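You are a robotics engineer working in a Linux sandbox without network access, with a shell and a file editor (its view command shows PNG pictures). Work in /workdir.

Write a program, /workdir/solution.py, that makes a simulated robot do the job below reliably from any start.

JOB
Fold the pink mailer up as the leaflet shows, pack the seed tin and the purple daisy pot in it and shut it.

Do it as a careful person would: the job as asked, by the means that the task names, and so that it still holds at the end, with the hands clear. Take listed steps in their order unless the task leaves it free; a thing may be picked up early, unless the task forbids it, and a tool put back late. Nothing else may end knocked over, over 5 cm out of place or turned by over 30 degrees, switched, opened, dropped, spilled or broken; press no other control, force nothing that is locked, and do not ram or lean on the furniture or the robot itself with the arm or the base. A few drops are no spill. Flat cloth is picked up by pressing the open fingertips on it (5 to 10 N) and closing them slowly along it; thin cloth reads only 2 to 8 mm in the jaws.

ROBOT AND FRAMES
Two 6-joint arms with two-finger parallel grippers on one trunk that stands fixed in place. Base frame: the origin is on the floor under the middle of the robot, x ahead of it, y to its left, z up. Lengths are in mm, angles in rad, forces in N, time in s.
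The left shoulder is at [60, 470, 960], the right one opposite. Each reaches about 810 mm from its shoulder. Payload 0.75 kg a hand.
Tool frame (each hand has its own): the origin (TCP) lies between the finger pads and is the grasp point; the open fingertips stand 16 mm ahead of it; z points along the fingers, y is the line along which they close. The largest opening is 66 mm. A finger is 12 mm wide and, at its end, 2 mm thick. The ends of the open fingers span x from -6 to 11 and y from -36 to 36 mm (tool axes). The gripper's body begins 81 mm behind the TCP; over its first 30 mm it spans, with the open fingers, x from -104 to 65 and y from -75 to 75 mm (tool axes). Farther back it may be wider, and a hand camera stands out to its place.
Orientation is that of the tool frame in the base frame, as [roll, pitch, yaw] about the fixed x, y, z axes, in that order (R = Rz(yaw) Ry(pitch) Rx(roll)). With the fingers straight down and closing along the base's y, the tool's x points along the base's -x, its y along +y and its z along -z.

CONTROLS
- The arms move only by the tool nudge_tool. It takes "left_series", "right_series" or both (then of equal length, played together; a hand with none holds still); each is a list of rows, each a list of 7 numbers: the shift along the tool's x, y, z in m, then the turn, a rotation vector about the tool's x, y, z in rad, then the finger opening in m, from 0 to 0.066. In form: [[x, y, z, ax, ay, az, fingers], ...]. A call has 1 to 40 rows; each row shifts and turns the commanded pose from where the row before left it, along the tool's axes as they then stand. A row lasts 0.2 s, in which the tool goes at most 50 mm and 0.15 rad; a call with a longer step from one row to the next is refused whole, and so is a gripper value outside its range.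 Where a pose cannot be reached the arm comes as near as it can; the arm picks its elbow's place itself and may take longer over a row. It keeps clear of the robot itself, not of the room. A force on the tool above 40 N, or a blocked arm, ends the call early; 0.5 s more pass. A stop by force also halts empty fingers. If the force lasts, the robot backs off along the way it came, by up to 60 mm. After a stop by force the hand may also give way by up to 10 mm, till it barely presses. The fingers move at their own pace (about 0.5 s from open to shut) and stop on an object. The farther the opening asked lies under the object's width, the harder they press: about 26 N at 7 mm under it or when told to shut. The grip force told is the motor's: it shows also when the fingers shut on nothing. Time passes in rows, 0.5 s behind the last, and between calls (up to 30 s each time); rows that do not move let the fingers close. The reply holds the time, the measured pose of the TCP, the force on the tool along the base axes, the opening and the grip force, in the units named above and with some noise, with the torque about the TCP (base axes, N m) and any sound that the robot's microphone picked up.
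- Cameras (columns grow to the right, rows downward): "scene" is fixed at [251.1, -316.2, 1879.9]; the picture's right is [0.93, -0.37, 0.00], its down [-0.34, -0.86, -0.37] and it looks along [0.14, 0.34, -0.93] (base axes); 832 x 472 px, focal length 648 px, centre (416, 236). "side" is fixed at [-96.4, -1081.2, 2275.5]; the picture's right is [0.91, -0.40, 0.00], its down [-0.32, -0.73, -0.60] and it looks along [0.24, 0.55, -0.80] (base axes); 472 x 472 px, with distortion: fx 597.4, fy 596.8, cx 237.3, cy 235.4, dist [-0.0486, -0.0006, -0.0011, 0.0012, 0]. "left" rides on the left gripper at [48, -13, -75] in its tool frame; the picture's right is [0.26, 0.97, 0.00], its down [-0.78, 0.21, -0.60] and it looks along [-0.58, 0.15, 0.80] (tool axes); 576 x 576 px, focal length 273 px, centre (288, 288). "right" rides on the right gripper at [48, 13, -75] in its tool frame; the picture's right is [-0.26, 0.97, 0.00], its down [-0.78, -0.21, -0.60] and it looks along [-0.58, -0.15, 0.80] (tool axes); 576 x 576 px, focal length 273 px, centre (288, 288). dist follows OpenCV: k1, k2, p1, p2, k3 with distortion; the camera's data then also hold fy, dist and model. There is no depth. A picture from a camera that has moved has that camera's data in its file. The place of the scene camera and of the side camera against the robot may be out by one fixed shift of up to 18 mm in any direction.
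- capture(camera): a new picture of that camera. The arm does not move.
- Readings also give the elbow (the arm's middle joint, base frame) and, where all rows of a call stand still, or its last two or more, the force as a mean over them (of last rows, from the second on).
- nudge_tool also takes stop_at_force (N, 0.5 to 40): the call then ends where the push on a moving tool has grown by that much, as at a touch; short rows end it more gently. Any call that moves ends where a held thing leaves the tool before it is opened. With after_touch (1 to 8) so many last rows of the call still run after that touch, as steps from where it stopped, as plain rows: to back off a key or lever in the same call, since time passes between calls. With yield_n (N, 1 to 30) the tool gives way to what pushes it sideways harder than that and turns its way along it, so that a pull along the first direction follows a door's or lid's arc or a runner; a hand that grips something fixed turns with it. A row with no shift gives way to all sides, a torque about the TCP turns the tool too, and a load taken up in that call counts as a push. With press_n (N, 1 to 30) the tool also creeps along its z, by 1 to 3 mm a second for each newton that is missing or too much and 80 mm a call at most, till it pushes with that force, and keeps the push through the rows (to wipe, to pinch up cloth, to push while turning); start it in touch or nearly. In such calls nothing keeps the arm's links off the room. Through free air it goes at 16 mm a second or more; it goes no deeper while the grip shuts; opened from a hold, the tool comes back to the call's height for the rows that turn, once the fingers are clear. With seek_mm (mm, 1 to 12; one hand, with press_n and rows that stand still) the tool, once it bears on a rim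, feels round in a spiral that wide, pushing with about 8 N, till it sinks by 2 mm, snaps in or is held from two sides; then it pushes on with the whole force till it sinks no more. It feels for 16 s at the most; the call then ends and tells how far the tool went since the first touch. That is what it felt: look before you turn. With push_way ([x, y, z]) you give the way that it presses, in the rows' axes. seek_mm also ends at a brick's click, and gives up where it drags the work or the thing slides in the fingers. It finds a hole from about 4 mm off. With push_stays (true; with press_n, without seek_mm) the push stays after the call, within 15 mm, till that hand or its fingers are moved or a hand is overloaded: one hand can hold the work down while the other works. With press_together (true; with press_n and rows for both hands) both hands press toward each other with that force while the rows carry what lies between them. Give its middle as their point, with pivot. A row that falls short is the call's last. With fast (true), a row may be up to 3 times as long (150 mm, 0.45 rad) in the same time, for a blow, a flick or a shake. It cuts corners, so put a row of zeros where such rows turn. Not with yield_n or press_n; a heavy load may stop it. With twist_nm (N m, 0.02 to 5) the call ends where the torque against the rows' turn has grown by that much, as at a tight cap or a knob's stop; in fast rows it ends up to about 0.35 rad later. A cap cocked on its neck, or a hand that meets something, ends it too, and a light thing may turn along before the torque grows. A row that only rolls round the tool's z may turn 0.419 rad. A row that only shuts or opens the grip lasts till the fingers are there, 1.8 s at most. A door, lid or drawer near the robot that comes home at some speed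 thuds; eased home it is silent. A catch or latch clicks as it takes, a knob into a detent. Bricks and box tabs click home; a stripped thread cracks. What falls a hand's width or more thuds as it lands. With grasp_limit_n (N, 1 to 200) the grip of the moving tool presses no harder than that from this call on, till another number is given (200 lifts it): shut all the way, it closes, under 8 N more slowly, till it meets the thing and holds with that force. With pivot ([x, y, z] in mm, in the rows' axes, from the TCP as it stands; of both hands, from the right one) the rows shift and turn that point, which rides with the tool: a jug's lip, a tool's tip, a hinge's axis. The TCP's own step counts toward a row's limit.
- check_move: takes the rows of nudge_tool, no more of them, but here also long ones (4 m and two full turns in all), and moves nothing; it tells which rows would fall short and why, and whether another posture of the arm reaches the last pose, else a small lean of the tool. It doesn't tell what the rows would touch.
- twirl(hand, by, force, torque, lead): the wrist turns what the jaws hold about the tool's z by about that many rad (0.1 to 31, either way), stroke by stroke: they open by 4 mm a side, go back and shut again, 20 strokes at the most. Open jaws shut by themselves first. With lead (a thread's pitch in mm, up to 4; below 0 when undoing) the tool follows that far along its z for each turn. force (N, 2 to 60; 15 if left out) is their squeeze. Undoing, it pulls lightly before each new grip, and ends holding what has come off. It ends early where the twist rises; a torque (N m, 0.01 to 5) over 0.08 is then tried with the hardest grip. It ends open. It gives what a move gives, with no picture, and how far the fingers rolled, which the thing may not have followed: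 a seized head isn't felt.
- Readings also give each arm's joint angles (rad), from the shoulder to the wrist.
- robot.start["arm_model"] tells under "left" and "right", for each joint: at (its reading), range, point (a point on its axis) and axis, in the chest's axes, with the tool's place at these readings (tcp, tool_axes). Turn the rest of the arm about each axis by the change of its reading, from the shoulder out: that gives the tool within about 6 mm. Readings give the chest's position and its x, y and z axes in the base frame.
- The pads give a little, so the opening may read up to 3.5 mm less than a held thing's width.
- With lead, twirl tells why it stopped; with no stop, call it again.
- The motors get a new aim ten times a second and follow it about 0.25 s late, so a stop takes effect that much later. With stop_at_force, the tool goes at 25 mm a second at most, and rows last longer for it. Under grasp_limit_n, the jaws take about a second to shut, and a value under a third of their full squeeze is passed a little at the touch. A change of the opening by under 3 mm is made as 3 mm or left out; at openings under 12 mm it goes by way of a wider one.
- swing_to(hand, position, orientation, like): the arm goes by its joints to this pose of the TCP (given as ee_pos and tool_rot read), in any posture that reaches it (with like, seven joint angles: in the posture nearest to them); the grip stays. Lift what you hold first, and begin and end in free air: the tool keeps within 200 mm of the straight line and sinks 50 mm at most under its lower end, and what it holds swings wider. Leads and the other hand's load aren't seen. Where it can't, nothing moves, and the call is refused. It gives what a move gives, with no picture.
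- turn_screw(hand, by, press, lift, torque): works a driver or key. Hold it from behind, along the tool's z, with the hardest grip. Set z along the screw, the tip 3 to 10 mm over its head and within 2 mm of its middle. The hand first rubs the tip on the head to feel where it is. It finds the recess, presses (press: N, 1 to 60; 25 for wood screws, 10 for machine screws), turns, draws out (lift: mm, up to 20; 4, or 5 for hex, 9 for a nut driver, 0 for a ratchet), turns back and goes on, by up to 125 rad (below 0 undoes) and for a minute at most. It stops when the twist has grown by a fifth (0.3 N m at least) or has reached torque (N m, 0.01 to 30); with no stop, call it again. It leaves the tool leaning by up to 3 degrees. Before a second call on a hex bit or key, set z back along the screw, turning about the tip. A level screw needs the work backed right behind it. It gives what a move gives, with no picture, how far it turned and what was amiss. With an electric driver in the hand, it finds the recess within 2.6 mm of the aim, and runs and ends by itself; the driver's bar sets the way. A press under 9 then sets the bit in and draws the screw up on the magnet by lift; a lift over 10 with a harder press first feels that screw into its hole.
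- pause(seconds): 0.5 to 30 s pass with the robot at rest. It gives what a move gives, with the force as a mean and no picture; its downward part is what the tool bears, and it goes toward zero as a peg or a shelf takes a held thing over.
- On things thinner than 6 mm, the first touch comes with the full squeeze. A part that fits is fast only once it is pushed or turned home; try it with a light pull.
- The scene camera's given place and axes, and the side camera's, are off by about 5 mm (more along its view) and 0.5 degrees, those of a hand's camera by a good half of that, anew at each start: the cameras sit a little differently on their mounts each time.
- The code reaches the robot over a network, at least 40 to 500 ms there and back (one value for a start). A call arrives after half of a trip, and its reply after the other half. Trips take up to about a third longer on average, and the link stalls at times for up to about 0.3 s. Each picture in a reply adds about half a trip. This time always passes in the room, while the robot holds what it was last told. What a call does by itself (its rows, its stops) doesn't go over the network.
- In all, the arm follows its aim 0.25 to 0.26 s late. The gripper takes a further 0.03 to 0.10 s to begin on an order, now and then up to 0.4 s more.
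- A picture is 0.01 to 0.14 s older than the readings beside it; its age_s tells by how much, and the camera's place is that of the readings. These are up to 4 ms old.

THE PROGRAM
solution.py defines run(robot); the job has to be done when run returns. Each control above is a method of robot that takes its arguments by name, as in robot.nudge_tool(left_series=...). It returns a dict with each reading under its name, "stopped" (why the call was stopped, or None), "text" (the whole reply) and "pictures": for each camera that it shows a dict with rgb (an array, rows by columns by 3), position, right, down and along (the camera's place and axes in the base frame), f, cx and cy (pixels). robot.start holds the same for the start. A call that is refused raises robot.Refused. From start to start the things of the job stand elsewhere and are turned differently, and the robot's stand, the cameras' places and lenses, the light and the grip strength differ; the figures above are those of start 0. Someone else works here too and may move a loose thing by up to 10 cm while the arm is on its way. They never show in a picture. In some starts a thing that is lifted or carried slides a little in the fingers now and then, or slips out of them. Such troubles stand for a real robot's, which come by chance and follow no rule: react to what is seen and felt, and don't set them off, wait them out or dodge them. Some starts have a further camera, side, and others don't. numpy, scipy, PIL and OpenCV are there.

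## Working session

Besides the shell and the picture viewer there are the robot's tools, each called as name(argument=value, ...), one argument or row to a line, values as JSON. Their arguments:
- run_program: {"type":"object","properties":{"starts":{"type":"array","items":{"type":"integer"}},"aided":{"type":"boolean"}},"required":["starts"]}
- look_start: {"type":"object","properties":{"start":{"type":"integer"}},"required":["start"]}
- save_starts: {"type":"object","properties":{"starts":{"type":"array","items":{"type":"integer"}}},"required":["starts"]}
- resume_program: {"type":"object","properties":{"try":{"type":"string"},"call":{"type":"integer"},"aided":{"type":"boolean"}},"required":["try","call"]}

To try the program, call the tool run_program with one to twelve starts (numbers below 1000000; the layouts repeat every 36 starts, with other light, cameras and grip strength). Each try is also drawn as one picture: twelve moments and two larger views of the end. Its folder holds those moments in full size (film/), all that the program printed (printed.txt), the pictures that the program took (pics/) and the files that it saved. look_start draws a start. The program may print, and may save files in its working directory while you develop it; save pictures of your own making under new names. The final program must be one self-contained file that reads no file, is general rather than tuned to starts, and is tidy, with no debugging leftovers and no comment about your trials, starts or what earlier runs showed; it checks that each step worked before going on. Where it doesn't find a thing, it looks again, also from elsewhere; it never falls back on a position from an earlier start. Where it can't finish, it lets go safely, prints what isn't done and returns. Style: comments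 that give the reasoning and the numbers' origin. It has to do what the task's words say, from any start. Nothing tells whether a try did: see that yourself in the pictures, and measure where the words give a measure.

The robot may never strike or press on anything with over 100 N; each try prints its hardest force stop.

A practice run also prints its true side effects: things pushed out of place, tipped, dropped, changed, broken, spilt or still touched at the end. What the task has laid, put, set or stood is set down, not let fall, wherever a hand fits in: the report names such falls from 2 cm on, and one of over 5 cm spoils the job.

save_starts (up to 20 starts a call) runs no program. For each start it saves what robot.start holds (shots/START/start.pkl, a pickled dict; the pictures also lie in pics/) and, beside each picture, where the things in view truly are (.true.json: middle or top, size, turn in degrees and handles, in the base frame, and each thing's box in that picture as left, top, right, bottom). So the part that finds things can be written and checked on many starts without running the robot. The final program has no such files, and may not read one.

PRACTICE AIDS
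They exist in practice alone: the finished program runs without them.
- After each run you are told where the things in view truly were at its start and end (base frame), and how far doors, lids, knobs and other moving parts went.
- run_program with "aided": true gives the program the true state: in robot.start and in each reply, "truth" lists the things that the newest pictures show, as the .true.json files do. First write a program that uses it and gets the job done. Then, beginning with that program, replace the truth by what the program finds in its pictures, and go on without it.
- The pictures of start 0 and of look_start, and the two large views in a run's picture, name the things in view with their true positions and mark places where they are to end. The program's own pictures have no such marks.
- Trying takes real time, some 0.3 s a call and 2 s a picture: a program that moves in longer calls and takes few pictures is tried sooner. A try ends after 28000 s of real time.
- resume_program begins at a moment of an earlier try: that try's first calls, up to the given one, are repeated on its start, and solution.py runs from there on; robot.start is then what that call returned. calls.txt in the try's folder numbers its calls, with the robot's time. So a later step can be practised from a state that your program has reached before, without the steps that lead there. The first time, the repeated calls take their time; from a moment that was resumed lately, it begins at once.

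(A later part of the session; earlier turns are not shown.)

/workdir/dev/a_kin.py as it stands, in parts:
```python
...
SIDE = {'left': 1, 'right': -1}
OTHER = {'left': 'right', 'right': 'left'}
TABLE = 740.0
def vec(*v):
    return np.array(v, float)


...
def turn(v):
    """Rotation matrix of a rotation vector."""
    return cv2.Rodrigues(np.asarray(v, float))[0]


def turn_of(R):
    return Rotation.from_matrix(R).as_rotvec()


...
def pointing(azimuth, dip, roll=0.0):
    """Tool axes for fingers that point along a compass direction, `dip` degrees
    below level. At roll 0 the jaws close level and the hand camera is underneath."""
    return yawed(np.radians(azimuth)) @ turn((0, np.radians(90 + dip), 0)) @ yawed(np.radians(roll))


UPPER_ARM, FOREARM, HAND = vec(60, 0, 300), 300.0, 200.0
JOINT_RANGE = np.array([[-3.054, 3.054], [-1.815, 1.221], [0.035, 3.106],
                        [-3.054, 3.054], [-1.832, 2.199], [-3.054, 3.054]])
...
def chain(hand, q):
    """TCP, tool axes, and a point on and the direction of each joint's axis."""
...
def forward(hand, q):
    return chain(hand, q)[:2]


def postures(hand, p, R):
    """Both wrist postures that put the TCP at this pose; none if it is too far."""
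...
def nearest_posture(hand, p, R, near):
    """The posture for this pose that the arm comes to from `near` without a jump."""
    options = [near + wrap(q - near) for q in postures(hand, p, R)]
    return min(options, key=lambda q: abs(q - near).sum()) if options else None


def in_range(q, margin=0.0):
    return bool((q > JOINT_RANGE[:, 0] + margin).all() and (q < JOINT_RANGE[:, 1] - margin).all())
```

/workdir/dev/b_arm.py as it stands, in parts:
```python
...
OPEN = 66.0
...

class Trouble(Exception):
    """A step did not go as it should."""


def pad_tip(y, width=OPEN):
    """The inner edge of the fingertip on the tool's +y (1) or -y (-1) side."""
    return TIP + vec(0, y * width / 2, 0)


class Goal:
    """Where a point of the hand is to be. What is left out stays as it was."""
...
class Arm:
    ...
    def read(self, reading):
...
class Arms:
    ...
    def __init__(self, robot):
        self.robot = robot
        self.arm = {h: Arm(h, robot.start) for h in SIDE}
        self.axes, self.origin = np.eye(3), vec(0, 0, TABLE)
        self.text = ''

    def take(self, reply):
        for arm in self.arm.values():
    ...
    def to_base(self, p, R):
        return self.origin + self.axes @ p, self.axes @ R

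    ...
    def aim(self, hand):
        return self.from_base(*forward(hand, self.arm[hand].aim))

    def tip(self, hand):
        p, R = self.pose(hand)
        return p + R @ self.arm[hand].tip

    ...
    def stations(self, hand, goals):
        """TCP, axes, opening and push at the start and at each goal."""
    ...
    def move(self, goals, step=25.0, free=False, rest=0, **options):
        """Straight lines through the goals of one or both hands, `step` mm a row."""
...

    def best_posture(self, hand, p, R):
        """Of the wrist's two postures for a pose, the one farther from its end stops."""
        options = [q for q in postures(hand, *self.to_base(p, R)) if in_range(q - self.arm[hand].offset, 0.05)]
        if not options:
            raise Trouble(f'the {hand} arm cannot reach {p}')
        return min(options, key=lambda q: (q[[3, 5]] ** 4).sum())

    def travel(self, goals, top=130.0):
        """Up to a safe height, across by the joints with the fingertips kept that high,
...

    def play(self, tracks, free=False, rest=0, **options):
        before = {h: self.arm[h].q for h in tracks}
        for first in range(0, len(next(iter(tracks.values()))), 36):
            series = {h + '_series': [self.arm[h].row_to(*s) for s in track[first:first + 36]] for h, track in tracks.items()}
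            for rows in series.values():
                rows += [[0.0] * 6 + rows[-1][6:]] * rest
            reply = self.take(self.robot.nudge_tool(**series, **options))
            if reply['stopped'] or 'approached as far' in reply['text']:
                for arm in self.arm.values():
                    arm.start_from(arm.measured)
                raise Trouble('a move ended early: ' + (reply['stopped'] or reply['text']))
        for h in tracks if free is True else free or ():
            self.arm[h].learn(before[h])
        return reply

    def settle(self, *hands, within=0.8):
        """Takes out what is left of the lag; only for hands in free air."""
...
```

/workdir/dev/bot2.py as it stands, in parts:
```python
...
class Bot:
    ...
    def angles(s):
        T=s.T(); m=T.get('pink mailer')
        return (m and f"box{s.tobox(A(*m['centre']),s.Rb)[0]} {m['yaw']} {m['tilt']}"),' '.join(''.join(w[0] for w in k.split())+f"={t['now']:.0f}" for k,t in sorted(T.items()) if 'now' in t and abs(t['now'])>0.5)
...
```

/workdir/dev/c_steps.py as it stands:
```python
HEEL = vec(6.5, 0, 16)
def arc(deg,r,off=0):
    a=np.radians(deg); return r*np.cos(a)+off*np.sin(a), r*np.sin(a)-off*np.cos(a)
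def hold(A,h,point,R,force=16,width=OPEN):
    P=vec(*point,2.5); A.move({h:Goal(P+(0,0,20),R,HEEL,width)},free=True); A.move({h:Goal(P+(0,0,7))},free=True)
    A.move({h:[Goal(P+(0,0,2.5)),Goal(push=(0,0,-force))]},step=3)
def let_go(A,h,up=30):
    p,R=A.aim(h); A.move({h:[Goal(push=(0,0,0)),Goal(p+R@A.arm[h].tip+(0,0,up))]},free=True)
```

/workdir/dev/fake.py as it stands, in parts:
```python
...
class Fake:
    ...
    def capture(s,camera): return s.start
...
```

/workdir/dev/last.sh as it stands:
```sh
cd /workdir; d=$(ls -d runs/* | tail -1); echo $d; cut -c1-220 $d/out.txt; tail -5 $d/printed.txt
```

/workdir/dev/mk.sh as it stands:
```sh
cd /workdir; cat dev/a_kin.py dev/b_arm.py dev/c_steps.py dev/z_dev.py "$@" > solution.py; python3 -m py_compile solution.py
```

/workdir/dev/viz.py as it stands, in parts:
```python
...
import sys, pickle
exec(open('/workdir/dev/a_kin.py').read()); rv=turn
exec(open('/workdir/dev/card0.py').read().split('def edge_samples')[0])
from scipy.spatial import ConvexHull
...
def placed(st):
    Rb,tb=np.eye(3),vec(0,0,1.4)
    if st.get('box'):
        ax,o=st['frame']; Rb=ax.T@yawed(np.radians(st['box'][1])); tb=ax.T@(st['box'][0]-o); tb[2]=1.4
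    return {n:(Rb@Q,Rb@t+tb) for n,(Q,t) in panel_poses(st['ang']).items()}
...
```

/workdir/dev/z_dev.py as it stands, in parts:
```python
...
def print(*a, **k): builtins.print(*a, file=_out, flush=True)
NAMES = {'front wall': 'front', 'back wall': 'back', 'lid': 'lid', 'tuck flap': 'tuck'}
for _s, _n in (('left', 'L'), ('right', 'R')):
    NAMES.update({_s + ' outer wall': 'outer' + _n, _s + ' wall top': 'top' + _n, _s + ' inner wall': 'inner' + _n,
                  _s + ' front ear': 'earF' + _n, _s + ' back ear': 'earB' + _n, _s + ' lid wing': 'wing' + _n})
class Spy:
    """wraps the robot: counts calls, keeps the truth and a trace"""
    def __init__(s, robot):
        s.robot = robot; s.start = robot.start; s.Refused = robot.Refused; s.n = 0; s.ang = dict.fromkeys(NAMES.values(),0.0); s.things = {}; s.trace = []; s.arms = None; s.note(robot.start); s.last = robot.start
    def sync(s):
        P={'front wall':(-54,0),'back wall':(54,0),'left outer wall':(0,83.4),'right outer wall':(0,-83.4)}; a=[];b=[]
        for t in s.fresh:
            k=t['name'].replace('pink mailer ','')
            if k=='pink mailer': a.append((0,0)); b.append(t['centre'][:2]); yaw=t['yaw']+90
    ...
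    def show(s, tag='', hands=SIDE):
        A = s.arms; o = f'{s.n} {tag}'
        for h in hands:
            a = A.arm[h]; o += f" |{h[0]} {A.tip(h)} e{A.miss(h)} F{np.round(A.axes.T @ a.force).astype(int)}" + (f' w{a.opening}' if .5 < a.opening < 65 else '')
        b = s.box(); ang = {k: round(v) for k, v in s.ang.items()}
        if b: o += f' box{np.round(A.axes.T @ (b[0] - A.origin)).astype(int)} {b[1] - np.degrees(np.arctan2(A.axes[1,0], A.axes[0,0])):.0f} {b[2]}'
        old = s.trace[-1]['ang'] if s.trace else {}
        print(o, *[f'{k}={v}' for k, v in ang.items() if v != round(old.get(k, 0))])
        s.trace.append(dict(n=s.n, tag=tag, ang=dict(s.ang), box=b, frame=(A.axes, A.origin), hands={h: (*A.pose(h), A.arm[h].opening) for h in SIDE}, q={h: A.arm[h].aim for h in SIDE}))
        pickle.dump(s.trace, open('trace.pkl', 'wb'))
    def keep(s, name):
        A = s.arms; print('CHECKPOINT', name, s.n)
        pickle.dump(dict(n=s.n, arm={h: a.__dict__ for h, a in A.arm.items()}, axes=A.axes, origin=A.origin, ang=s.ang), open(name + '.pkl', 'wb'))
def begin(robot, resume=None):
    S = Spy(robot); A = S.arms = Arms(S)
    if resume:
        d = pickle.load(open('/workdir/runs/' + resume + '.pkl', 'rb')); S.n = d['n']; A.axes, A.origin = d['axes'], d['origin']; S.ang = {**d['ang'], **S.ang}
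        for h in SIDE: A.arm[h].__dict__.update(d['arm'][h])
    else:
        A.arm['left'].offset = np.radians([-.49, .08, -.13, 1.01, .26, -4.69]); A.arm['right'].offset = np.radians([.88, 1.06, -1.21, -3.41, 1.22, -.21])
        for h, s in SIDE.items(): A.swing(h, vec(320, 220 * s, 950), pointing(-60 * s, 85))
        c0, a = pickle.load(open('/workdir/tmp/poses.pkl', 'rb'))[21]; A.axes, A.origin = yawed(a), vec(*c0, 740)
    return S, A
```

```bash
cd /workdir; sh dev/last.sh
```

```text
runs/021_start21
3 over |l [181.9 138.3  70.2] e[-0.1  1.3  0.2] F[-7  4  2] |r [170.1 -38.8  72.6] e[0.1 1.2 2.6] F[-6 -5  2] box[0 0 1] 0 0
6 hold |l [183.1 137.7  70. ] e[1.1 0.7 0. ] F[-6  4  1] |r [170.3 -40.    1. ] e[ 0.3  0.  -4. ] F[ 4  3 13] box[0 0 2] 0 0
10 down |l [182.  136.    7.8] e[ 0.  -1.   1.8] F[0 1 2] box[-1  0  2] -0 0
11 table |l [181.5 135.9  -0.6] e[-0.5  1.9 -0.6] F[-9  5 13] box[-1  0  2] -0 0
12 edge |l [180.6 127.5  -0.4] e[-1.4 -1.   0.2] F[-6 17 10] box[-1  0  2] -0 0
13 off |l [184.2 134.2  46.7] e[ 2.2 -0.8  1.7] F[10 -5 -3] box[ 0 -1  2] -0 0 wingL=27
17 hold |l [183.5 134.2  48.4] e[ 1.5 -0.8  3.4] F[ 7 -4 -2] |r [-10.1 -48.1   3.3] e[-0.1  1.9 -1.7] F[-2 -2 17] box[1 0 1] -0 0
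22 pre |l [140.2 134.4   8.3] e[ 0.2 -0.6  0.3] F[ 8 -1 -6] box[0 1 1] 0 0
CHECKPOINT pre 22
23 root |l [136.6  96.    4.4] e[ 3.6 10.  -0.1] F[-7  7  5] box[2 0 1] -1 0 wingL=26
24 root |l [140.   89.2   7. ] e[ 7.   7.2 -1. ] F[-1  4 -3] box[ 4 -1  1] -3 0 wingL=33
25 root |l [137.2  81.9  11.2] e[ 4.2  3.9 -2.8] F[ 3  2 -5] box[ 5 -1  1] -3 0 back=2 wingL=49
26 in |l [135.8  71.1   8.7] e[ 2.8  7.1 -1.3] F[-6  7  6] box[ 6 -2  1] -4 0 back=0 wingL=30
27 back30 |l [129.8  62.7  29.7] e[ 1.5 -1.3 -1.7] F[ 1  0 -4] box[ 7 -2  1] -5 0 wingL=27
28 back45 |l [117.4  62.9  47.9] e[-0.2 -1.1 -1.6] F[ 7 -4 -4] box[ 7 -2  1] -5 0
29 back60 |l [101.5  62.7  61.1] e[-1.1 -1.3 -3.1] F[ 8 -3 -5] box[ 7 -2  1] -5 0
30 back75 |l [83.4 63.1 71.6] e[-0.9 -0.9 -3. ] F[ 8 -3 -6] box[ 7 -2  1] -5 0
31 back90 |l [64.6 62.5 76.3] e[ 0.6 -1.5 -3.7] F[ 7 -3 -4] box[ 7 -2  1] -5 0
CHECKPOINT up 31
35 free |l [64.  62.4 76.9] e[-0.  -1.6 -3.1] F[ 6 -3 -4] |r [-10.9 -52.6  34.9] e[-0.  -2.1 -0.1] F[ 4  6 -6] box[ 7 -2  2] -5 0
36 back |l [119.7  63.7  43.5] e[-2.  -0.3 -0.3] F[-5  3  2] box[ 7 -2  2] -5 0
37 off |l [122.3 159.8  41.5] e[ 0.5 -0.2 -2.2] F[ 7 -3 -5] box[ 7 -2  2] -5 0
```

```bash
cd /workdir; cat > dev/a_model.py <<'E'


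# ---------------------------------------------------------------- the mailer

CARD = 2.8


def mirrored(half):
    return half + [(u, -v) for u, v in half[::-1]]


def die_line():
    """Each panel of the flat blank: its parent, a point on its crease, the axis it folds
    up about and its outline. The mailer's frame has its origin on the table under the
    middle of the floor, u toward the lid, v to the left and z up."""
    panels = {
        'floor': (None, None, None, mirrored([(-54, 83.4), (54, 83.4)])),
        'front': ('floor', (-54, 0), (0, 1), mirrored([(-108.2, 0.1), (-111, 7), (-118.2, 10), (-118.2, 79.85), (-54, 79.85)])),
        'back': ('floor', (54, 0), (0, -1), mirrored([(54, 79.85), (119, 79.85)])),
        'lid': ('back', (119, 0), (0, -1), mirrored([(119, 72), (223.7, 72)])),
        'tuck': ('lid', (223.7, 0), (0, -1), mirrored([(223.7, 67.8), (261.4, 67.8), (271.4, 65.1), (279.2, 58.5), (283.1, 48.5)]))}
    ear = [(56.5, 79.85), (56.5, 124.5), (61, 130.2), (101.3, 130.2), (115.3, 105), (116.7, 79.85)]
    wing = [(121.5, 72), (123.4, 82.6), (126.8, 91.2), (134.7, 102.7), (146.8, 114.6), (165.9, 128.5), (197.8, 128.4), (217.8, 72)]
    for side, s in SIDE.items():
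        for name, parent, outline in (
                ('outer', 'floor', [(-55.6, 83.4), (-55.6, 148.2), (55.6, 148.2), (55.6, 83.4)]),
                ('top', side + ' outer', [(-51.6, 148.2), (-51.5, 155.1), (51.5, 155.1), (51.6, 148.2)]),
                ('inner', side + ' top', [(-51.5, 155.1), (-48.5, 218.9), (48.5, 218.9), (51.5, 155.1)]),
                ('front ear', 'front', [(-u, v) for u, v in ear]), ('back ear', 'back', ear), ('wing', 'lid', wing)):
            panels[f'{side} {name}'] = (parent, (0, s * outline[0][1]), (s, 0), [(u, s * v) for u, v in outline])
    return panels


PANELS = die_line()


def panel_poses(angles):
    """For each panel the turn and shift that take a flat point (u, v, height over the
    card's middle) to its place when the creases are folded by `angles` (degrees)."""
    poses = {'floor': (np.eye(3), vec(0, 0, CARD / 2))}
    for name, (parent, point, axis, _) in PANELS.items():
        if parent:
            R, t = poses[parent]
            Q, c = turn(np.radians(angles.get(name, 0)) * vec(*axis, 0)), vec(*point, 0)
            poses[name] = (R @ Q, R @ (c - Q @ c) + t)
    return poses


def on_panel(name, angles, u, v, height=0.0):
    R, t = panel_poses(angles)[name]
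    return R @ vec(u, v, height) + t
E
sed -i 's#dev/a_kin.py#dev/a_kin.py dev/a_model.py#' dev/mk.sh
python3 - <<'E'
import re
s=open('/workdir/dev/z_dev.py').read()
a=s.index("for _s, _n in"); b=s.index("class Spy")
s=s[:a]+"""for _s in SIDE:
    NAMES.update({_s + ' outer wall': _s + ' outer', _s + ' wall top': _s + ' top', _s + ' inner wall': _s + ' inner',
                  _s + ' front ear': _s + ' front ear', _s + ' back ear': _s + ' back ear', _s + ' lid wing': _s + ' wing'})
def short(k): return ''.join(w[0] for w in k.split()).upper() if ' ' in k else k
"""+s[b:]
s=s.replace("f'{k}={v}' for k, v in ang","f'{short(k)}={v}' for k, v in ang")
open('/workdir/dev/z_dev.py','w').write(s)
s=open('/workdir/dev/viz.py').read()
s=s.replace("exec(open('/workdir/dev/card0.py').read().split('def edge_samples')[0])","exec(open('/workdir/dev/a_model.py').read())").replace("vec(0,0,1.4)","vec(0,0,0)").replace("tb[2]=1.4","tb[2]=0")
open('/workdir/dev/viz.py','w').write(s)
E
cat > dev/e12.py <<'E'
def wing_goal(th,la,om,beta=15,w=None):
    ang={'back':th,'lid':la,'left wing':om}; Q,t=panel_poses(ang)['left wing']
    return Goal(Q@vec(178,110,0)+t,Q@pointing(-90-beta,0,-90),vec(2.5,0,0),w)
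def run(robot):
    S,A=begin(robot); L,Rr='left','right'
    RL=pointing(-90,80,-90); RH=pointing(70,48,0)
    A.travel({L:Goal((182,137,70),RL,pad_tip(1),OPEN),Rr:Goal((170,-40,70),RH,HEEL,OPEN)}); S.show('over')
    hold(A,Rr,(170,-40),RH); S.show('hold'); S.sync()
    A.move({L:Goal((182,137,6))},free=True); A.settle(L); S.show('down',[L])
    A.move({L:[Goal((182,134,0)),Goal(push=(0,0,-10))]},step=3); S.show('table',[L]); z=A.tip(L)[2]
    def W(a,r=56.5,F=8):
        v,z=arc(a,r); fv,fz=arc(a,-F); return Goal((182,72+v,z),push=(0,fv,fz))
    A.move({L:[Goal((182,134,z),push=(0,0,-6)),Goal((182,128.5,z),push=(0,-11,-6))]},step=3); S.show('edge',[L])
    A.move({L:[W(a) for a in (3,6,12,18,26,34,42,50,58,66,74)]+[W(74,F=0),Goal((182,135,45))]}); S.show('off',[L])
    let_go(A,Rr); hold(A,Rr,(-15,-30),RH); S.show('hold'); S.sync()
    g=wing_goal(0,0,45,w=40); 
    A.move({L:Goal(g.point-45*g.axes[:,2],g.axes,g.tip,40)},free=True); A.move({L:g},free=True); A.settle(L); S.show('pre',[L])
    A.move({L:Goal(width=0)},rest=3); S.show('pinch',[L]); S.keep('pinch')
    def P(th): return wing_goal(th,np.interp(th,[60,150],[0,-45]),np.interp(th,[0,90],[45,5]))
    for a0 in range(0,150,15):
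        A.move({L:[P(a) for a in range(a0+5,a0+16,5)]}); S.show(f'back{a0+15}',[L])
    S.keep('over'); S.capture(camera='side')
    A.move({L:[wing_goal(th,np.interp(th,[85,150],[-15,-45]),5) for th in range(145,84,-5)]}); S.show('return',[L])
    A.move({L:Goal(width=40)},rest=3); S.show('open',[L])
    p,R=A.aim(L); A.move({L:Goal(p-50*R[:,2])}); S.show('off',[L]); let_go(A,Rr); S.show('free'); S.keep('backup')
E
sh dev/mk.sh dev/e12.py; python3 dev/fake.py 21
```

```text
Traceback (most recent call last):
  File "/workdir/dev/fake.py", line 29, in <module>
    f=Fake(int(sys.argv[1])); run(f); builtins.print('dry ok',f.n,f.rows*.2+f.n*.7)
                              ~~~^^^
  File "<string>", line 471, in run
  File "<string>", line 327, in move
Trouble: the left arm cannot reach [ -9.7 109.2 103.1] [ 0.4  0.5  2.4  2.   1.2 -3.1]
```

```bash
cd /workdir; cat > tmp/t1.py <<'E'
exec(open('/workdir/dev/a_kin.py').read()); exec(open('/workdir/dev/a_model.py').read())
np.set_printoptions(precision=2,suppress=True,linewidth=200)
def pose(th,la,om,beta):
    Q,t=panel_poses({'back':th,'lid':la,'left wing':om})['left wing']; return Q@vec(178,110,0)+t,Q@pointing(-90-beta,0,-90)
for o in (vec(330,60,740),):
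  for beta in (0,15,30):
    print(o,beta)
    for th,la,om in((0,0,45),(30,0,35),(60,0,20),(90,-15,5),(120,-30,5),(150,-45,5),(150,-30,5),(150,0,-10)):
        p,R=pose(th,la,om,beta); print(th,la,om,*postures('left',p+o,R))
E
python3 tmp/t1.py
```

```text
[330.  60. 740.] 0
0 0 45 [ 0.36  0.83  1.5   1.1   0.84 -0.43] [ 0.36  0.83  1.5  -2.04 -0.84  2.71]
30 0 35 [ 0.38  0.62  1.93  1.85  0.75 -1.52] [ 0.38  0.62  1.93 -1.29 -0.75  1.62]
60 0 20 [ 0.35  0.63  2.14  2.13  1.18 -2.32] [ 0.35  0.63  2.14 -1.01 -1.18  0.82]
90 -15 5 [ 0.31  0.69  2.12  1.94  1.43 -2.57] [ 0.31  0.69  2.12 -1.21 -1.43  0.57]
120 -30 5 [ 0.36  0.69  2.28  2.01  1.5  -2.99] [ 0.36  0.69  2.28 -1.13 -1.5   0.15]
150 -45 5 [0.41 0.8  2.35 2.06 1.6  2.87] [ 0.41  0.8   2.35 -1.08 -1.6  -0.27]
150 -30 5 [0.43 0.85 2.37 2.07 1.65 2.55] [ 0.43  0.85  2.37 -1.07 -1.65 -0.59]
150 0 -10 [0.41 0.75 2.36 1.89 1.41 2.14] [ 0.41  0.75  2.36 -1.25 -1.41 -1.01]
[330.  60. 740.] 15
0 0 45 [ 0.34  0.98  1.19  0.91  1.19 -0.23] [ 0.34  0.98  1.19 -2.24 -1.19  2.91]
30 0 35 [ 0.35  0.65  1.73  1.32  0.85 -1.04] [ 0.35  0.65  1.73 -1.82 -0.85  2.1 ]
60 0 20 [ 0.34  0.54  2.05  1.78  0.97 -2.01] [ 0.34  0.54  2.05 -1.36 -0.97  1.13]
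90 -15 5 [ 0.31  0.56  2.1   1.73  1.18 -2.37] [ 0.31  0.56  2.1  -1.41 -1.18  0.77]
120 -30 5 [ 0.38  0.51  2.32  1.94  1.18 -2.83] [ 0.38  0.51  2.32 -1.21 -1.18  0.31]
150 -45 5 [0.46 0.6  2.46 2.16 1.29 2.95] [ 0.46  0.6   2.46 -0.98 -1.29 -0.19]
150 -30 5 [0.5  0.66 2.51 2.29 1.41 2.59] [ 0.5   0.66  2.51 -0.85 -1.41 -0.55]
150 0 -10 [0.52 0.64 2.52 2.24 1.31 2.03] [ 0.52  0.64  2.52 -0.9  -1.31 -1.11]
[330.  60. 740.] 30
0 0 45 [ 0.33  1.22  0.74  0.84  1.59 -0.06] [ 0.33  1.22  0.74 -2.31 -1.59  3.08]
30 0 35 [ 0.35  0.74  1.48  0.97  1.09 -0.72] [ 0.35  0.74  1.48 -2.17 -1.09  2.43]
60 0 20 [ 0.36  0.5   1.9   1.35  0.89 -1.59] [ 0.36  0.5   1.9  -1.8  -0.89  1.55]
90 -15 5 [ 0.35  0.46  2.03  1.43  0.99 -2.06] [ 0.35  0.46  2.03 -1.71 -0.99  1.08]
120 -30 5 [ 0.44  0.35  2.3   1.76  0.87 -2.58] [ 0.44  0.35  2.3  -1.38 -0.87  0.57]
150 -45 5 [0.55 0.4  2.5  2.23 0.92 3.07] [ 0.55  0.4   2.5  -0.91 -0.92 -0.08]
150 -30 5 [0.64 0.46 2.59 2.54 1.09 2.62] [ 0.64  0.46  2.59 -0.61 -1.09 -0.52]
150 0 -10 [0.72 0.55 2.63 2.69 1.21 1.95] [ 0.72  0.55  2.63 -0.45 -1.21 -1.19]
```

```bash
cd /workdir; python3 - <<'E'
s=open('/workdir/dev/b_arm.py').read()
a=s.index("    def best_posture"); b=s.index("    def play")
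s=s[:a]+'''    def posture_for(self, hand, goals):
        """Of the wrist's two postures for the first goal, the one from which all the goals
        are reached clear of the end stops; if both are, the nearer one."""
        arm, tip = self.arm[hand], self.arm[hand].tip
        poses = [self.to_base(p, R) for p, R, _, _ in self.stations(hand, goals)[1:]]
        arm.tip = tip
        options = []
        for first in postures(hand, *poses[0]):
            q, room = first, 0.25
            for pose in poses:
                q = nearest_posture(hand, *pose, q)
                if q is None:
                    raise Trouble(f'the {hand} arm cannot reach {pose[0]}')
                room = min(room, (q - arm.offset - JOINT_RANGE[:, 0]).min(), (JOINT_RANGE[:, 1] - q + arm.offset).min())
            if room > 0.03:
                options.append((abs(first - arm.aim).sum() - 40 * room, first))
        if not options:
            raise Trouble(f'the {hand} arm cannot reach {poses[0][0]}')
        return min(options, key=lambda o: o[0])[1]

    def clearance(self, hand, q, other_q):
        """The least gap between this hand and the table, the robot's platform, the other
        hand and the things in the way, which are balls (x, y, z, radius)."""
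        def balls(h, joints):
            p, R = forward(h, joints)
            return HAND_BALLS[:, :3] @ R.T + p
        X, radius = balls(hand, q), HAND_BALLS[:, 3]
        others = np.vstack([np.c_[balls(OTHER[hand], other_q), radius + 15], self.obstacles()])
        gaps = np.linalg.norm(X[:, None] - others[:, :3], axis=2) - others[:, 3]
        room = np.minimum(X[:, 2] - TABLE, np.maximum(X[:, 0] - PLATFORM[0], X[:, 2] - PLATFORM[1]))
        return (np.minimum(gaps.min(1), room) - radius).min()

    def route(self, hand, end):
        """A way by the joints, which passes the wrist's straight posture without a whirl.
        Where the direct one is not clear, it is bowed upward and outward."""
        start, other = self.arm[hand].aim, self.arm[OTHER[hand]].aim
        wanted = min(20, self.clearance(hand, start, other) - 2, self.clearance(hand, end, other) - 2)
        best = None
        for up, out in ((0, 0), (60, 0), (60, 70), (130, 0), (130, 90), (30, 150), (210, 60), (200, 170)):
            count = int(max((abs(end - start) * vec(1.6, 1.6, 1.6, 1, 1.2, 1)).max() / 0.08, (up + out) / 11)) + 2
            track = []
            for t in np.arange(1, count + 1) / count:
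                q = start + (end - start) * t * t * (3 - 2 * t)
                wrist = chain(hand, q)[2][3] + vec(-0.3 * up, SIDE[hand] * out, up) * np.sin(np.pi * t)
                for reached in postures(hand, wrist + vec(0, 0, HAND), np.eye(3))[:1]:
                    q = np.r_[reached[:3], q[3:]]
                track.append(q)
            if all(in_range(q - self.arm[hand].offset, 0.02) for q in track):
                gap = min(self.clearance(hand, q, other) for q in track)
                if gap >= wanted:
                    return track
                if best is None or gap > best[0]:
                    best = gap, track
        if best is None or best[0] < min(wanted, 0) - 10:
            raise Trouble(f'no clear way for the {hand} arm')
        return best[1]

    def travel(self, hand, goal, then=()):
        """Through free air to a goal, arriving in a posture that suits the goals after it."""
        track = self.route(hand, self.posture_for(hand, [goal, *then]))
        width = self.stations(hand, [goal])[1][2]
        steps, before = [], self.arm[hand].aim
        for q in track:                 # no row may turn the tool by over 0.15 rad or shift it by over 50 mm
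            (p0, R0), (p1, R1) = forward(hand, before), forward(hand, q)
            n = int(max(np.linalg.norm(p1 - p0) / 40, np.linalg.norm(turn_of(R0.T @ R1)) / 0.125, abs(q - before).max() / 0.16)) + 1
            steps += [(before + (q - before) * k / n, width, np.zeros(3)) for k in range(1, n + 1)]
            before = q
        return self.play({hand: steps}, True)

'''+s[b:]
s=s.replace('''

class Trouble''','''# The hand as balls (x, y, z, radius) in tool axes: fingers, rail, body and both cameras.
HAND_BALLS = np.array([(2, y, z, r) for s in (-1, 1) for y, z, r in ((34 * s, 10, 7), (40 * s, -12, 15), (44 * s, -45, 26), (56 * s, -82, 26))]
                      + [(2, 0, 10, 7), (2, 0, -15, 18), (0, 0, -50, 30), (0, 0, -110, 48), (0, 0, -180, 48),
                         (42, 0, -82, 26), (-62, 0, -108, 32), (-103, 0, -108, 32)], float)
PLATFORM = (175.0, 840.0)       # the robot's own platform lies behind this x and below this z


class Trouble''')
s=s.replace("        self.text = ''\n","        self.text = ''\n        self.obstacles = lambda: np.zeros((0, 4))\n")
open('/workdir/dev/b_arm.py','w').write(s)
s=open('/workdir/dev/a_model.py').read()
s+='''

def panel_grid(outline, step):
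    """Points spread over a panel and along its rim."""
    corners = np.array(outline, np.float32)
    (u0, v0), (u1, v1) = corners.min(0), corners.max(0)
    points = [p for p in np.mgrid[u0:u1:step, v0:v1:step].reshape(2, -1).T
              if cv2.pointPolygonTest(corners, (float(p[0]), float(p[1])), True) > step / 3]
    for a, b in zip(corners, np.roll(corners, -1, 0)):
        points += list(np.linspace(a, b, int(np.linalg.norm(b - a) / step) + 1, endpoint=False))
    return np.c_[np.array(points), np.zeros(len(points))]


COARSE = {name: panel_grid(panel[3], 22) for name, panel in PANELS.items()}
'''
open('/workdir/dev/a_model.py','w').write(s)
s=open('/workdir/dev/z_dev.py').read()
s=s.replace("    if resume:\n","""    def obstacles():
        X=np.vstack([COARSE[n]@Q.T+t for n,(Q,t) in panel_poses(S.ang).items()]); X=X[X[:,2]>8]@A.axes.T+A.origin
        return np.vstack([np.c_[X,np.full(len(X),6.)],[[*S.things[k]['centre'],30] for k in('seed tin','purple daisy pot') if k in S.things]+[[550,450,740,110]]])
    A.obstacles=obstacles
    if resume:
""")
open('/workdir/dev/z_dev.py','w').write(s)
s=open('/workdir/dev/e12.py').read()
s=s.replace("A.travel({L:Goal((182,137,70),RL,pad_tip(1),OPEN),Rr:Goal((170,-40,70),RH,HEEL,OPEN)})","A.travel(L,Goal((182,137,70),RL,pad_tip(1),OPEN)); A.travel(Rr,Goal((170,-40,70),RH,HEEL,OPEN))").replace("beta=15","beta=5")
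s=s.replace("    def P(th): return wing_goal(th,np.interp(th,[60,150],[0,-45]),np.interp(th,[0,90],[45,5]))\n","")
s=s.replace("def run(robot):","def P(th): return wing_goal(th,np.interp(th,[60,150],[0,-45]),np.interp(th,[0,90],[45,5]))\ndef run(robot):")
s=s.replace("A.move({L:Goal(g.point-45*g.axes[:,2],g.axes,g.tip,40)},free=True);","A.travel(L,Goal(g.point-55*g.axes[:,2],g.axes,g.tip,40),[P(a) for a in range(0,151,15)]);")
open('/workdir/dev/e12.py','w').write(s)
E
sh dev/mk.sh dev/e12.py; time python3 dev/fake.py 21
```

```text
dry ok 30 59.0
real	0m0.415s
user	0m0.583s
sys	0m0.032s
```

run_program(
  starts=[21],
  aided=true,
)

```text
start 21: the program ran to its end; ended at 77 s after 39 calls; force stops 0; side effects: none; picture: runs/022_start21/film.png
truly, at the start (base frame, mm): pink mailer middle [344.0, 71.0, 741.0], turned -89.0 degrees; seed tin middle [460.0, -129.0, 749.0], turned 55.0 degrees; pink mailer inside top [348.0, 71.0, 743.0], turned -89.0 degrees; purple daisy pot middle [611.0, -109.0, 758.0], turned -142.0 degrees; pink mailer left back ear middle [427.0, 176.0, 741.0], turned to 0.0 degrees (shut 90.0, open 0.0); pink mailer left outer wall middle [342.0, 187.0, 741.0], turned to -0.0 degrees (shut 90.0, open 0.0); pink mailer left wall top middle [341.0, 223.0, 741.0], turned to 0.0 degrees (shut 90.0, open 0.0); pink mailer back wall middle [430.0, 73.0, 741.0], turned to -0.0 degrees (shut 90.0, open 0.0); pink mailer left inner wall middle [341.0, 258.0, 741.0], turned to 0.0 degrees (shut 90.0, open 0.0); pink mailer left front ear middle [257.0, 174.0, 741.0], turned to -0.0 degrees (shut 90.0, open 0.0); pink mailer left lid wing middle [514.0, 170.0, 741.0], turned to 0.0 degrees (shut 90.0, open 0.0);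 pink mailer front wall middle [258.0, 70.0, 741.0], turned to -0.0 degrees (shut 90.0, open 0.0); pink mailer lid middle [515.0, 74.0, 741.0], turned to -0.0 degrees (shut 90.0, open 0.0); pink mailer right back ear middle [430.0, -31.0, 741.0], turned to 0.0 degrees (shut 90.0, open 0.0); pink mailer right outer wall middle [345.0, -45.0, 741.0], turned to -0.0 degrees (shut 90.0, open 0.0); pink mailer right lid wing middle [517.0, -22.0, 741.0], turned to 0.0 degrees (shut 90.0, open 0.0)
truly, at the end (base frame, mm): pink mailer middle [345.0, 75.0, 741.0], turned -86.0 degrees; seed tin middle [460.0, -129.0, 749.0], turned 55.0 degrees; pink mailer inside top [349.0, 75.0, 743.0], turned -86.0 degrees; purple daisy pot middle [611.0, -109.0, 758.0], turned -142.0 degrees; pink mailer left lid wing middle [455.0, 176.0, 842.0], turned to 21.3 degrees (shut 90.0, open 0.0); pink mailer right outer wall middle [353.0, -41.0, 742.0], turned to 0.4 degrees (shut 90.0, open 0.0); pink mailer front wall middle [259.0, 70.0, 742.0], turned to 0.6 degrees (shut 90.0, open 0.0); pink mailer right front ear middle [267.0, -34.0, 742.0], turned to 0.4 degrees (shut 90.0, open 0.0); pink mailer back wall middle [418.0, 79.0, 768.0], turned to 53.9 degrees (shut 90.0, open 0.0); pink mailer right back ear middle [424.0, -24.0, 767.0], turned to 0.0 degrees (shut 90.0, open 0.0); pink mailer right wall top middle [355.0, -77.0, 742.0], turned to 0.0 degrees (shut 90.0, open 0.0); pink mailer left back ear middle [411.0, 183.0, 767.0], turned to 0.0 degrees (shut 90.0, open 0.0); pink mailer right inner wall middle [357.0, -112.0, 742.0], turned to 0.0 degrees (shut 90.0, open 0.0); pink mailer lid middle [468.0, 83.0, 837.0], turned to 0.1 degrees (shut 90.0, open 0.0); pink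 mailer right lid wing middle [476.0, -13.0, 835.0], turned to -5.9 degrees (shut 90.0, open 0.0); pink mailer left wall top middle [336.0, 226.0, 742.0], turned to -0.1 degrees (shut 90.0, open 0.0)
truly, parts that move: pink mailer left back ear turns from 90 (shut) to 0 (open) degrees: 0 at the start, 0 to 0 on the way, 0 at the end; pink mailer left outer wall turns from 90 (shut) to 0 (open) degrees: -0 at the start, -0 to 0.2 on the way, 0.2 at the end; pink mailer left wall top turns from 90 (shut) to 0 (open) degrees: 0 at the start, -0.1 to 0 on the way, -0.1 at the end; pink mailer back wall turns from 90 (shut) to 0 (open) degrees: -0 at the start, -0 to 107.4 on the way, 53.9 at the end; pink mailer left inner wall turns from 90 (shut) to 0 (open) degrees: 0 at the start, 0 to 0 on the way, -0 at the end; pink mailer left front ear turns from 90 (shut) to 0 (open) degrees: -0 at the start, -0 to 0.1 on the way, 0.1 at the end; pink mailer left lid wing turns from 90 (shut) to 0 (open) degrees: 0 at the start, 0 to 44.7 on the way, 21.3 at the end; pink mailer front wall turns from 90 (shut) to 0 (open) degrees: -0 at the start, -0 to 0.6 on the way, 0.6 at the end
```

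```bash
cd /workdir; sh dev/last.sh
```

```text
runs/022_start21
4 over |l [183.8 136.2  70.6] e[ 1.8 -0.8  0.6] F[-6  3  1] |r [170.5 -39.4  71.4] e[0.5 0.6 1.4] F[-8 -6  2] box[0 0 1] 0 0
7 hold |l [184.3 136.5  70.7] e[ 2.3 -0.5  0.7] F[-5  3  1] |r [170.3 -40.6   0.9] e[ 0.3 -0.6 -4.1] F[-4 -1 16] box[0 0 2] 0 0
11 down |l [183.3 137.6   5.8] e[ 1.3  0.6 -0.2] F[-8  5  2] box[0 0 2] 0 0
12 table |l [182.4 135.8  -0.6] e[ 0.4  1.8 -0.6] F[-1  2 11] box[0 0 2] 0 0
13 edge |l [181.1 128.   -0.6] e[-0.9 -0.5 -0. ] F[-8 18 10] box[0 0 2] 0 0
14 off |l [186.6 135.7  47.7] e[4.6 0.7 2.7] F[11 -5 -3] box[ 0 -1  2] 0 0 LW=32
18 hold |l [186.3 135.   49.2] e[4.3 0.  4.2] F[ 7 -4 -2] |r [-15.3 -28.3   3.5] e[-0.3  1.7 -1.5] F[-5 -7 17] box[1 1 1] 0 0
23 pre |l [180.1  98.4  30.3] e[ 2.1 -0.5  2.1] F[ 2 -1  2] w40.0 box[0 0 1] 0 0
24 pinch |l [179.9  99.9  28.2] e[ 1.9  1.  -0. ] F[1 0 2] w1.8 box[1 0 1] 0 0 back=1 LW=45
CHECKPOINT pinch 24
25 back15 |l [170.8 101.4  53.8] e[ 3.1 -0.4 -2.5] F[ 9 -3 -8] w1.8 box[1 0 2] -1 0 back=14 lid=2 LW=39
26 back30 |l [154.1 104.2  79.5] e[ 2.7 -0.2 -1.2] F[ 7 -3 -9] w1.8 box[1 0 2] 0 0 back=29 LW=32
27 back45 |l [132.5 106.7 100. ] e[ 2.2  0.3 -0.5] F[ 8 -4 -8] w1.8 box[1 0 2] 0 0 back=44 LW=25
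28 back60 |l [109.2 108.6 113.2] e[ 3.6  0.5 -1.5] F[  6  -2 -10] w1.8 box[1 0 2] 0 0 back=58 lid=3 LW=19
29 back75 |l [ 90.3 110.3 120.7] e[ 4.   1.1 -0.9] F[ 1 -1  0] w2.0 box[0 0 2] 0 0 back=70 lid=0 LW=12
30 back90 |l [ 72.8 111.8 123.8] e[ 6.8  2.  -0.4] F[ 2 -1  1] w2.0 box[0 1 2] 0 0 front=1 back=80 lid=-3 LW=6
31 back105 |l [ 52.  113.4 124.6] e[10.4  3.5  1.5] F[ 8 -2 -7] w2.0 box[-1  2  2] 1 0 back=90 lid=-4 LW=5
32 back120 |l [ 33.3 112.8 122.7] e[15.1  3.   6. ] F[4 0 6] w2.0 box[-1  2  1] 1 0 back=99 lid=-5
33 back135 |l [ 15.8 112.5 118.4] e[18.8  2.6 13. ] F[ 6  1 14] w2.2 box[-1  2  1] 1 0 back=106 lid=-4 LW=7 RW=-17
34 back150 |l [  7.7 112.8 115.2] e[28.4  3.  25.2] F[14 -7 24] w2.7 box[-1  2  2] 2 0 back=107 lid=-1 LW=13 RW=-18
CHECKPOINT over 34
36 return |l [ 82.  116.3 121.4] e[ 5.3  6.5 -1.4] F[-4  4  1] w2.0 box[0 3 2] 3 0 back=77 lid=-6 tuck=-1 LW=4
37 open |l [ 78.6 112.  121.3] e[ 1.9  2.2 -1.4] F[-1  1  1] w40.0 box[0 3 1] 3 0 back=66 lid=0 LW=21
38 off |l [ 78.5 158.1 136.3] e[ 3.4 -1.1  5.6] F[ 5 -1 -6] w40.0 box[0 3 1] 3 0 back=54
39 free |l [ 78.2 158.4 136.9] e[ 3.2 -0.9  6.2] F[ 4 -2 -6] w40.0 |r [-15.6 -30.7  35.5] e[ 0.5 -0.3  0.5] F[ 3  5 -5] box[0 3 1] 3 0 RW=-6
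CHECKPOINT backup 39
```

```bash
cd /workdir; ls runs/022_start21/pics runs/022_start21/film; python3 dev/viz.py runs/022_start21/trace.pkl 32 34 39
```

```text
runs/022_start21/film:
00_0s.png
01_9s.png
02_15s.png
03_26s.png
04_32s.png
05_38s.png
06_45s.png
07_52s.png
08_58s.png
09_71s.png
10_77s.png
11_77s.png

runs/022_start21/pics:
000_left.json
000_left.png
000_right.json
000_right.png
000_scene.json
000_scene.png
000_side.json
000_side.png
045_side.json
045_side.png
32; back120; l.tip+1-left wing 0; l.fing+1-left wing -0; l.tip-1-left wing -1; l.fing-1-left wing -2; r.tip+1-floor 1; r.tip+1-front 2; r.tip-1-floor 0; r.rail-right wing 0
34; back150; l.tip+1-left wing 1; l.fing+1-left wing 2; l.tip-1-left wing -2; l.fing-1-left wing -4; r.tip+1-floor 1; r.tip+1-front 2; r.tip-1-floor 1; r.fing-1-back 3; r.fing-1-lid -3; r.fing-1-right wing -3; r.rail-right wing -4; r.d405-lid -5; r.d405-tuck -8
39; free
```

View /workdir/tmp/a.png

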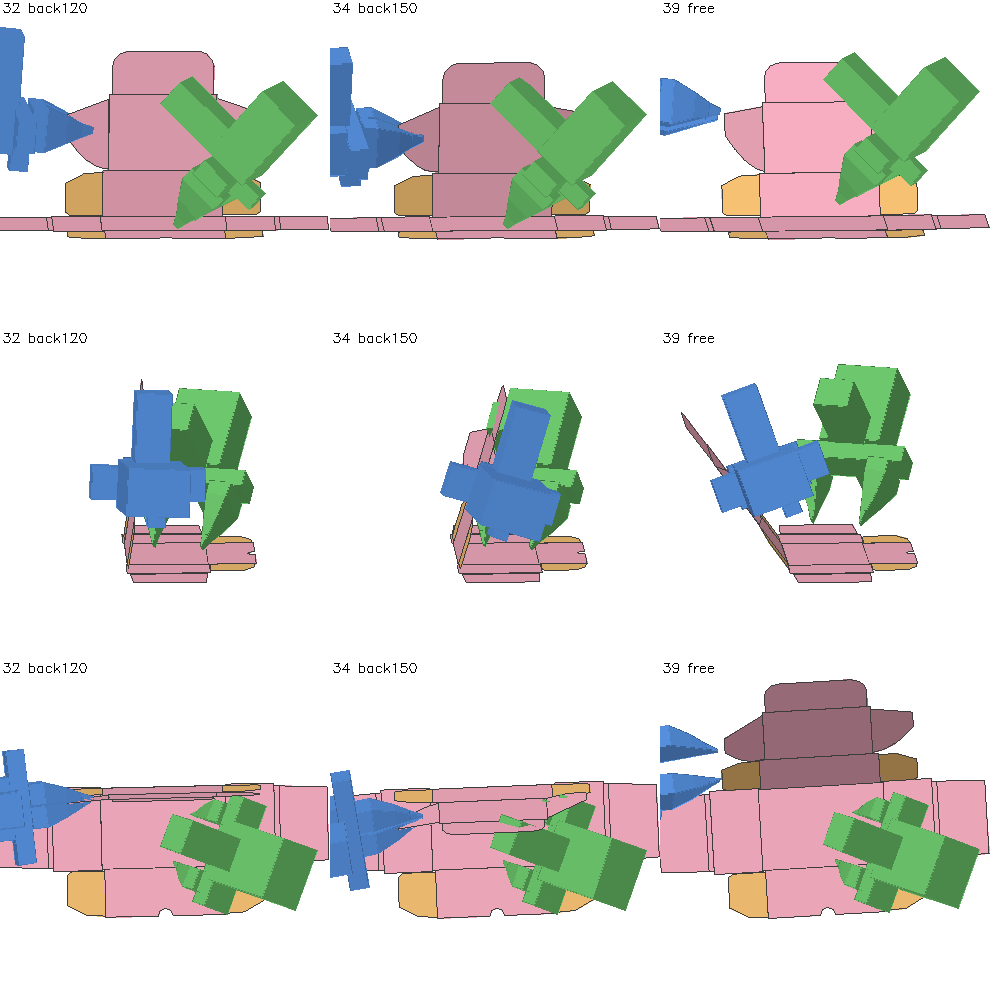

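```bash
cd /workdir; python3 - <<'E'
s=open('/workdir/dev/e12.py').read()
s=s.replace("beta=5","beta=15").replace("def P(th): return wing_goal(th,np.interp(th,[60,150],[0,-45]),np.interp(th,[0,90],[45,5]))","""def P(th,F=0):
    g=wing_goal(th,np.interp(th,[30,90],[0,-3]),np.interp(th,[0,90,130],[38,10,-2])); g.push=(np.interp(th,[0,60,90,150],[0,-2,-2.5,0])*(F>=0),0,-abs(F)); return g""").replace("wing_goal(0,0,45,w=40)","wing_goal(0,0,38,w=40)").replace("range(0,151,15)","range(0,148,7)")
s=s[:s.index("    for a0 in range(0,150,15)")]+"""    A.move({L:[P(a) for a in range(5,81,5)]}); S.show('back80',[L])
    A.move({L:P(80,9)}); S.show('press',[L]); S.keep('press')
    let_go(A,Rr); S.show('free'); A.move({Rr:Goal((-40,-170,70))},free=True)
    for a0 in range(80,147,17):
        A.move({L:[P(a,9) for a in np.linspace(a0,a0+17,4)[1:]]}); S.show(f'back{a0+17}',[L])
    S.keep('over'); S.capture(camera='side')
    A.move({L:[P(th,-np.interp(th,[90,148],[3,8])) for th in range(140,79,-5)]}); S.show('return',[L])
    A.move({L:Goal(push=(0,0,0))}); A.move({L:Goal(width=40)},rest=3); S.show('open',[L])
    p,R=A.aim(L); A.move({L:Goal(p-50*R[:,2])}); S.show('off',[L]); S.keep('backup')
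"""
open('/workdir/dev/e12.py','w').write(s)
E
sh dev/mk.sh dev/e12.py; time python3 dev/fake.py 21
```

```text
JUMP right 20 [ 1.   0.7  1.7  1.3  0.1 -1.5] [ 1.   0.6  1.8  1.6  0.1 -1.8]
dry ok 29 62.3
real	0m0.612s
user	0m0.712s
sys	0m0.049s
```

run_program(
  starts=[21],
  aided=true,
)

```text
start 21: the program ran to its end; ended at 80 s after 38 calls; force stops 0; side effects: none; picture: runs/023_start21/film.png
truly, at the start (base frame, mm): pink mailer middle [344.0, 71.0, 741.0], turned -89.0 degrees; seed tin middle [460.0, -129.0, 749.0], turned 55.0 degrees; pink mailer inside top [348.0, 71.0, 743.0], turned -89.0 degrees; purple daisy pot middle [611.0, -109.0, 758.0], turned -142.0 degrees; pink mailer left back ear middle [427.0, 176.0, 741.0], turned to 0.0 degrees (shut 90.0, open 0.0); pink mailer left outer wall middle [342.0, 187.0, 741.0], turned to -0.0 degrees (shut 90.0, open 0.0); pink mailer left wall top middle [341.0, 223.0, 741.0], turned to 0.0 degrees (shut 90.0, open 0.0); pink mailer back wall middle [430.0, 73.0, 741.0], turned to -0.0 degrees (shut 90.0, open 0.0); pink mailer left inner wall middle [341.0, 258.0, 741.0], turned to 0.0 degrees (shut 90.0, open 0.0); pink mailer left front ear middle [257.0, 174.0, 741.0], turned to -0.0 degrees (shut 90.0, open 0.0); pink mailer left lid wing middle [514.0, 170.0, 741.0], turned to 0.0 degrees (shut 90.0, open 0.0); pink mailer front wall middle [258.0, 70.0, 741.0], turned to -0.0 degrees (shut 90.0, open 0.0); pink mailer lid middle [515.0, 74.0, 741.0], turned to -0.0 degrees (shut 90.0, open 0.0); pink mailer right back ear middle [430.0, -31.0, 741.0], turned to 0.0 degrees (shut 90.0, open 0.0); pink mailer right outer wall middle [345.0, -45.0, 741.0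], turned to -0.0 degrees (shut 90.0, open 0.0); pink mailer right lid wing middle [517.0, -22.0, 741.0], turned to 0.0 degrees (shut 90.0, open 0.0)
truly, at the end (base frame, mm): pink mailer middle [317.0, 85.0, 741.0], turned -104.0 degrees; seed tin middle [460.0, -129.0, 749.0], turned 55.0 degrees; pink mailer inside top [320.0, 84.0, 743.0], turned -104.0 degrees; purple daisy pot middle [611.0, -109.0, 758.0], turned -142.0 degrees; pink mailer left lid wing middle [415.0, 157.0, 855.0], turned to 25.5 degrees (shut 90.0, open 0.0); pink mailer right inner wall middle [273.0, -97.0, 742.0], turned to -0.0 degrees (shut 90.0, open 0.0); pink mailer right wall top middle [281.0, -63.0, 742.0], turned to -0.0 degrees (shut 90.0, open 0.0); pink mailer right back ear middle [357.0, -31.0, 770.0], turned to -1.1 degrees (shut 90.0, open 0.0); pink mailer right lid wing middle [381.0, -29.0, 853.0], turned to 0.1 degrees (shut 90.0, open 0.0); pink mailer right outer wall middle [289.0, -28.0, 742.0], turned to 0.0 degrees (shut 90.0, open 0.0); pink mailer left back ear middle [405.0, 170.0, 770.0], turned to 0.1 degrees (shut 90.0, open 0.0); pink mailer left wall top middle [352.0, 233.0, 742.0], turned to 0.9 degrees (shut 90.0, open 0.0); pink mailer left inner wall middle [360.0, 267.0, 743.0], turned to 0.4 degrees (shut 90.0, open 0.0); pink mailer left outer wall middle [344.0, 198.0, 742.0], turned to 0.4 degrees (shut 90.0, open 0.0); pink mailer lid middle [403.0, 64.0, 853.0], turned to 12.6 degrees (shut 90.0, open 0.0); pink mailer right front ear middle [209.0, 4.0, 742.0], turned to -0.0 degrees (shut 90.0, open 0.0)
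truly, parts that move: pink mailer left back ear turns from 90 (shut) to 0 (open) degrees: 0 at the start, -4 to 0.1 on the way, 0.1 at the end; pink mailer left outer wall turns from 90 (shut) to 0 (open) degrees: -0 at the start, -0 to 2.5 on the way, 0.4 at the end; pink mailer left wall top turns from 90 (shut) to 0 (open) degrees: 0 at the start, 0 to 3.1 on the way, 0.9 at the end; pink mailer back wall turns from 90 (shut) to 0 (open) degrees: -0 at the start, -0 to 92.5 on the way, 66.8 at the end; pink mailer left inner wall turns from 90 (shut) to 0 (open) degrees: 0 at the start, 0 to 0.4 on the way, 0.4 at the end; pink mailer left front ear turns from 90 (shut) to 0 (open) degrees: -0 at the start, -0 to 0.4 on the way, 0.4 at the end; pink mailer left lid wing turns from 90 (shut) to 0 (open) degrees: 0 at the start, 0 to 37.9 on the way, 25.5 at the end; pink mailer front wall turns from 90 (shut) to 0 (open) degrees: -0 at the start, -0 to 0.1 on the way, 0.1 at the end
```

```bash
cd /workdir; sh dev/last.sh | tail -17
```

```text
18 hold |l [185.4 135.3  48.5] e[3.4 0.3 3.5] F[ 6 -4 -2] |r [-16.7 -27.9   3.4] e[-1.7  2.1 -1.6] F[-3 -4 16] box[2 0 1] 0 0
24 pre |l [178.9 103.   26.5] e[0.9 1.  1.7] F[-4  3  7] w39.8 box[0 1 1] 0 0
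25 pinch |l [178.8 103.1  23.6] e[ 0.8  1.1 -1.2] F[1 1 4] w1.8 box[0 1 1] 0 0 LW=38
CHECKPOINT pinch 25
26 back80 |l [ 71.8 110.1 122.6] e[ 2.2  1.1 -2.3] F[ 7  0 -7] w2.0 box[0 1 1] 0 0 back=78 lid=1 LW=13
27 press |l [ 69.4 110.  123.2] e[-0.2  1.  -1.7] F[ 9 -1  1] w2.0 box[0 1 1] 0 0 back=80 lid=-1
CHECKPOINT press 27
28 free |l [ 61.6 106.8 120.4] e[-8.1 -2.2 -4.5] F[ 3 -1  1] w1.8 |r [-17.2 -32.5  35. ] e[-0.1 -1.6  0. ] F[ 3  5 -6] box[-25   1   2] -3 0 back=70 lid=7 LW=15
30 back97 |l [ 34.7 109.6 122.3] e[-2.1 -0.  -2.1] F[5 0 4] w1.8 box[-25   2   2] -3 0 lid=12 LW=10
31 back114 |l [  7.1 110.7 117.3] e[2.4 0.7 2.1] F[ 1  4 17] w2.0 box[-28   3   1] -5 0 back=92 lid=20 LW=7
32 back131 |l [-18.  112.8 103.8] e[5.9 2.8 6. ] F[-2  6 21] w2.7 box[-28   3   1] -5 0 lid=33 LW=6
33 back148 |l [-48.5 107.7  69.9] e[ 0.2 -2.2 -0.9] F[-2  3 12] w2.7 box[-13  -5   1] -5 0 lid=12 LBE=-3 LW=4 RBE=-3
CHECKPOINT over 33
35 return |l [ 67.1 109.2 122.7] e[-2.5  0.2 -2.2] F[-3  0  6] w1.8 box[-34  15  14] -16 6 back=68 lid=13 LO=2 LT=3 LBE=0 LW=29 RBE=-1
37 open |l [ 68.9 110.6 121.7] e[-0.8  1.6 -3.2] F[-4  0  2] w39.8 box[-29  13   1] -15 0 back=67 LO=0 LT=1 LW=26
38 off |l [ 64.5 155.7 143.8] e[2.1 0.2 1.6] F[ 5 -1 -5] w39.8 box[-29  13   1] -15 0
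CHECKPOINT backup 38
```

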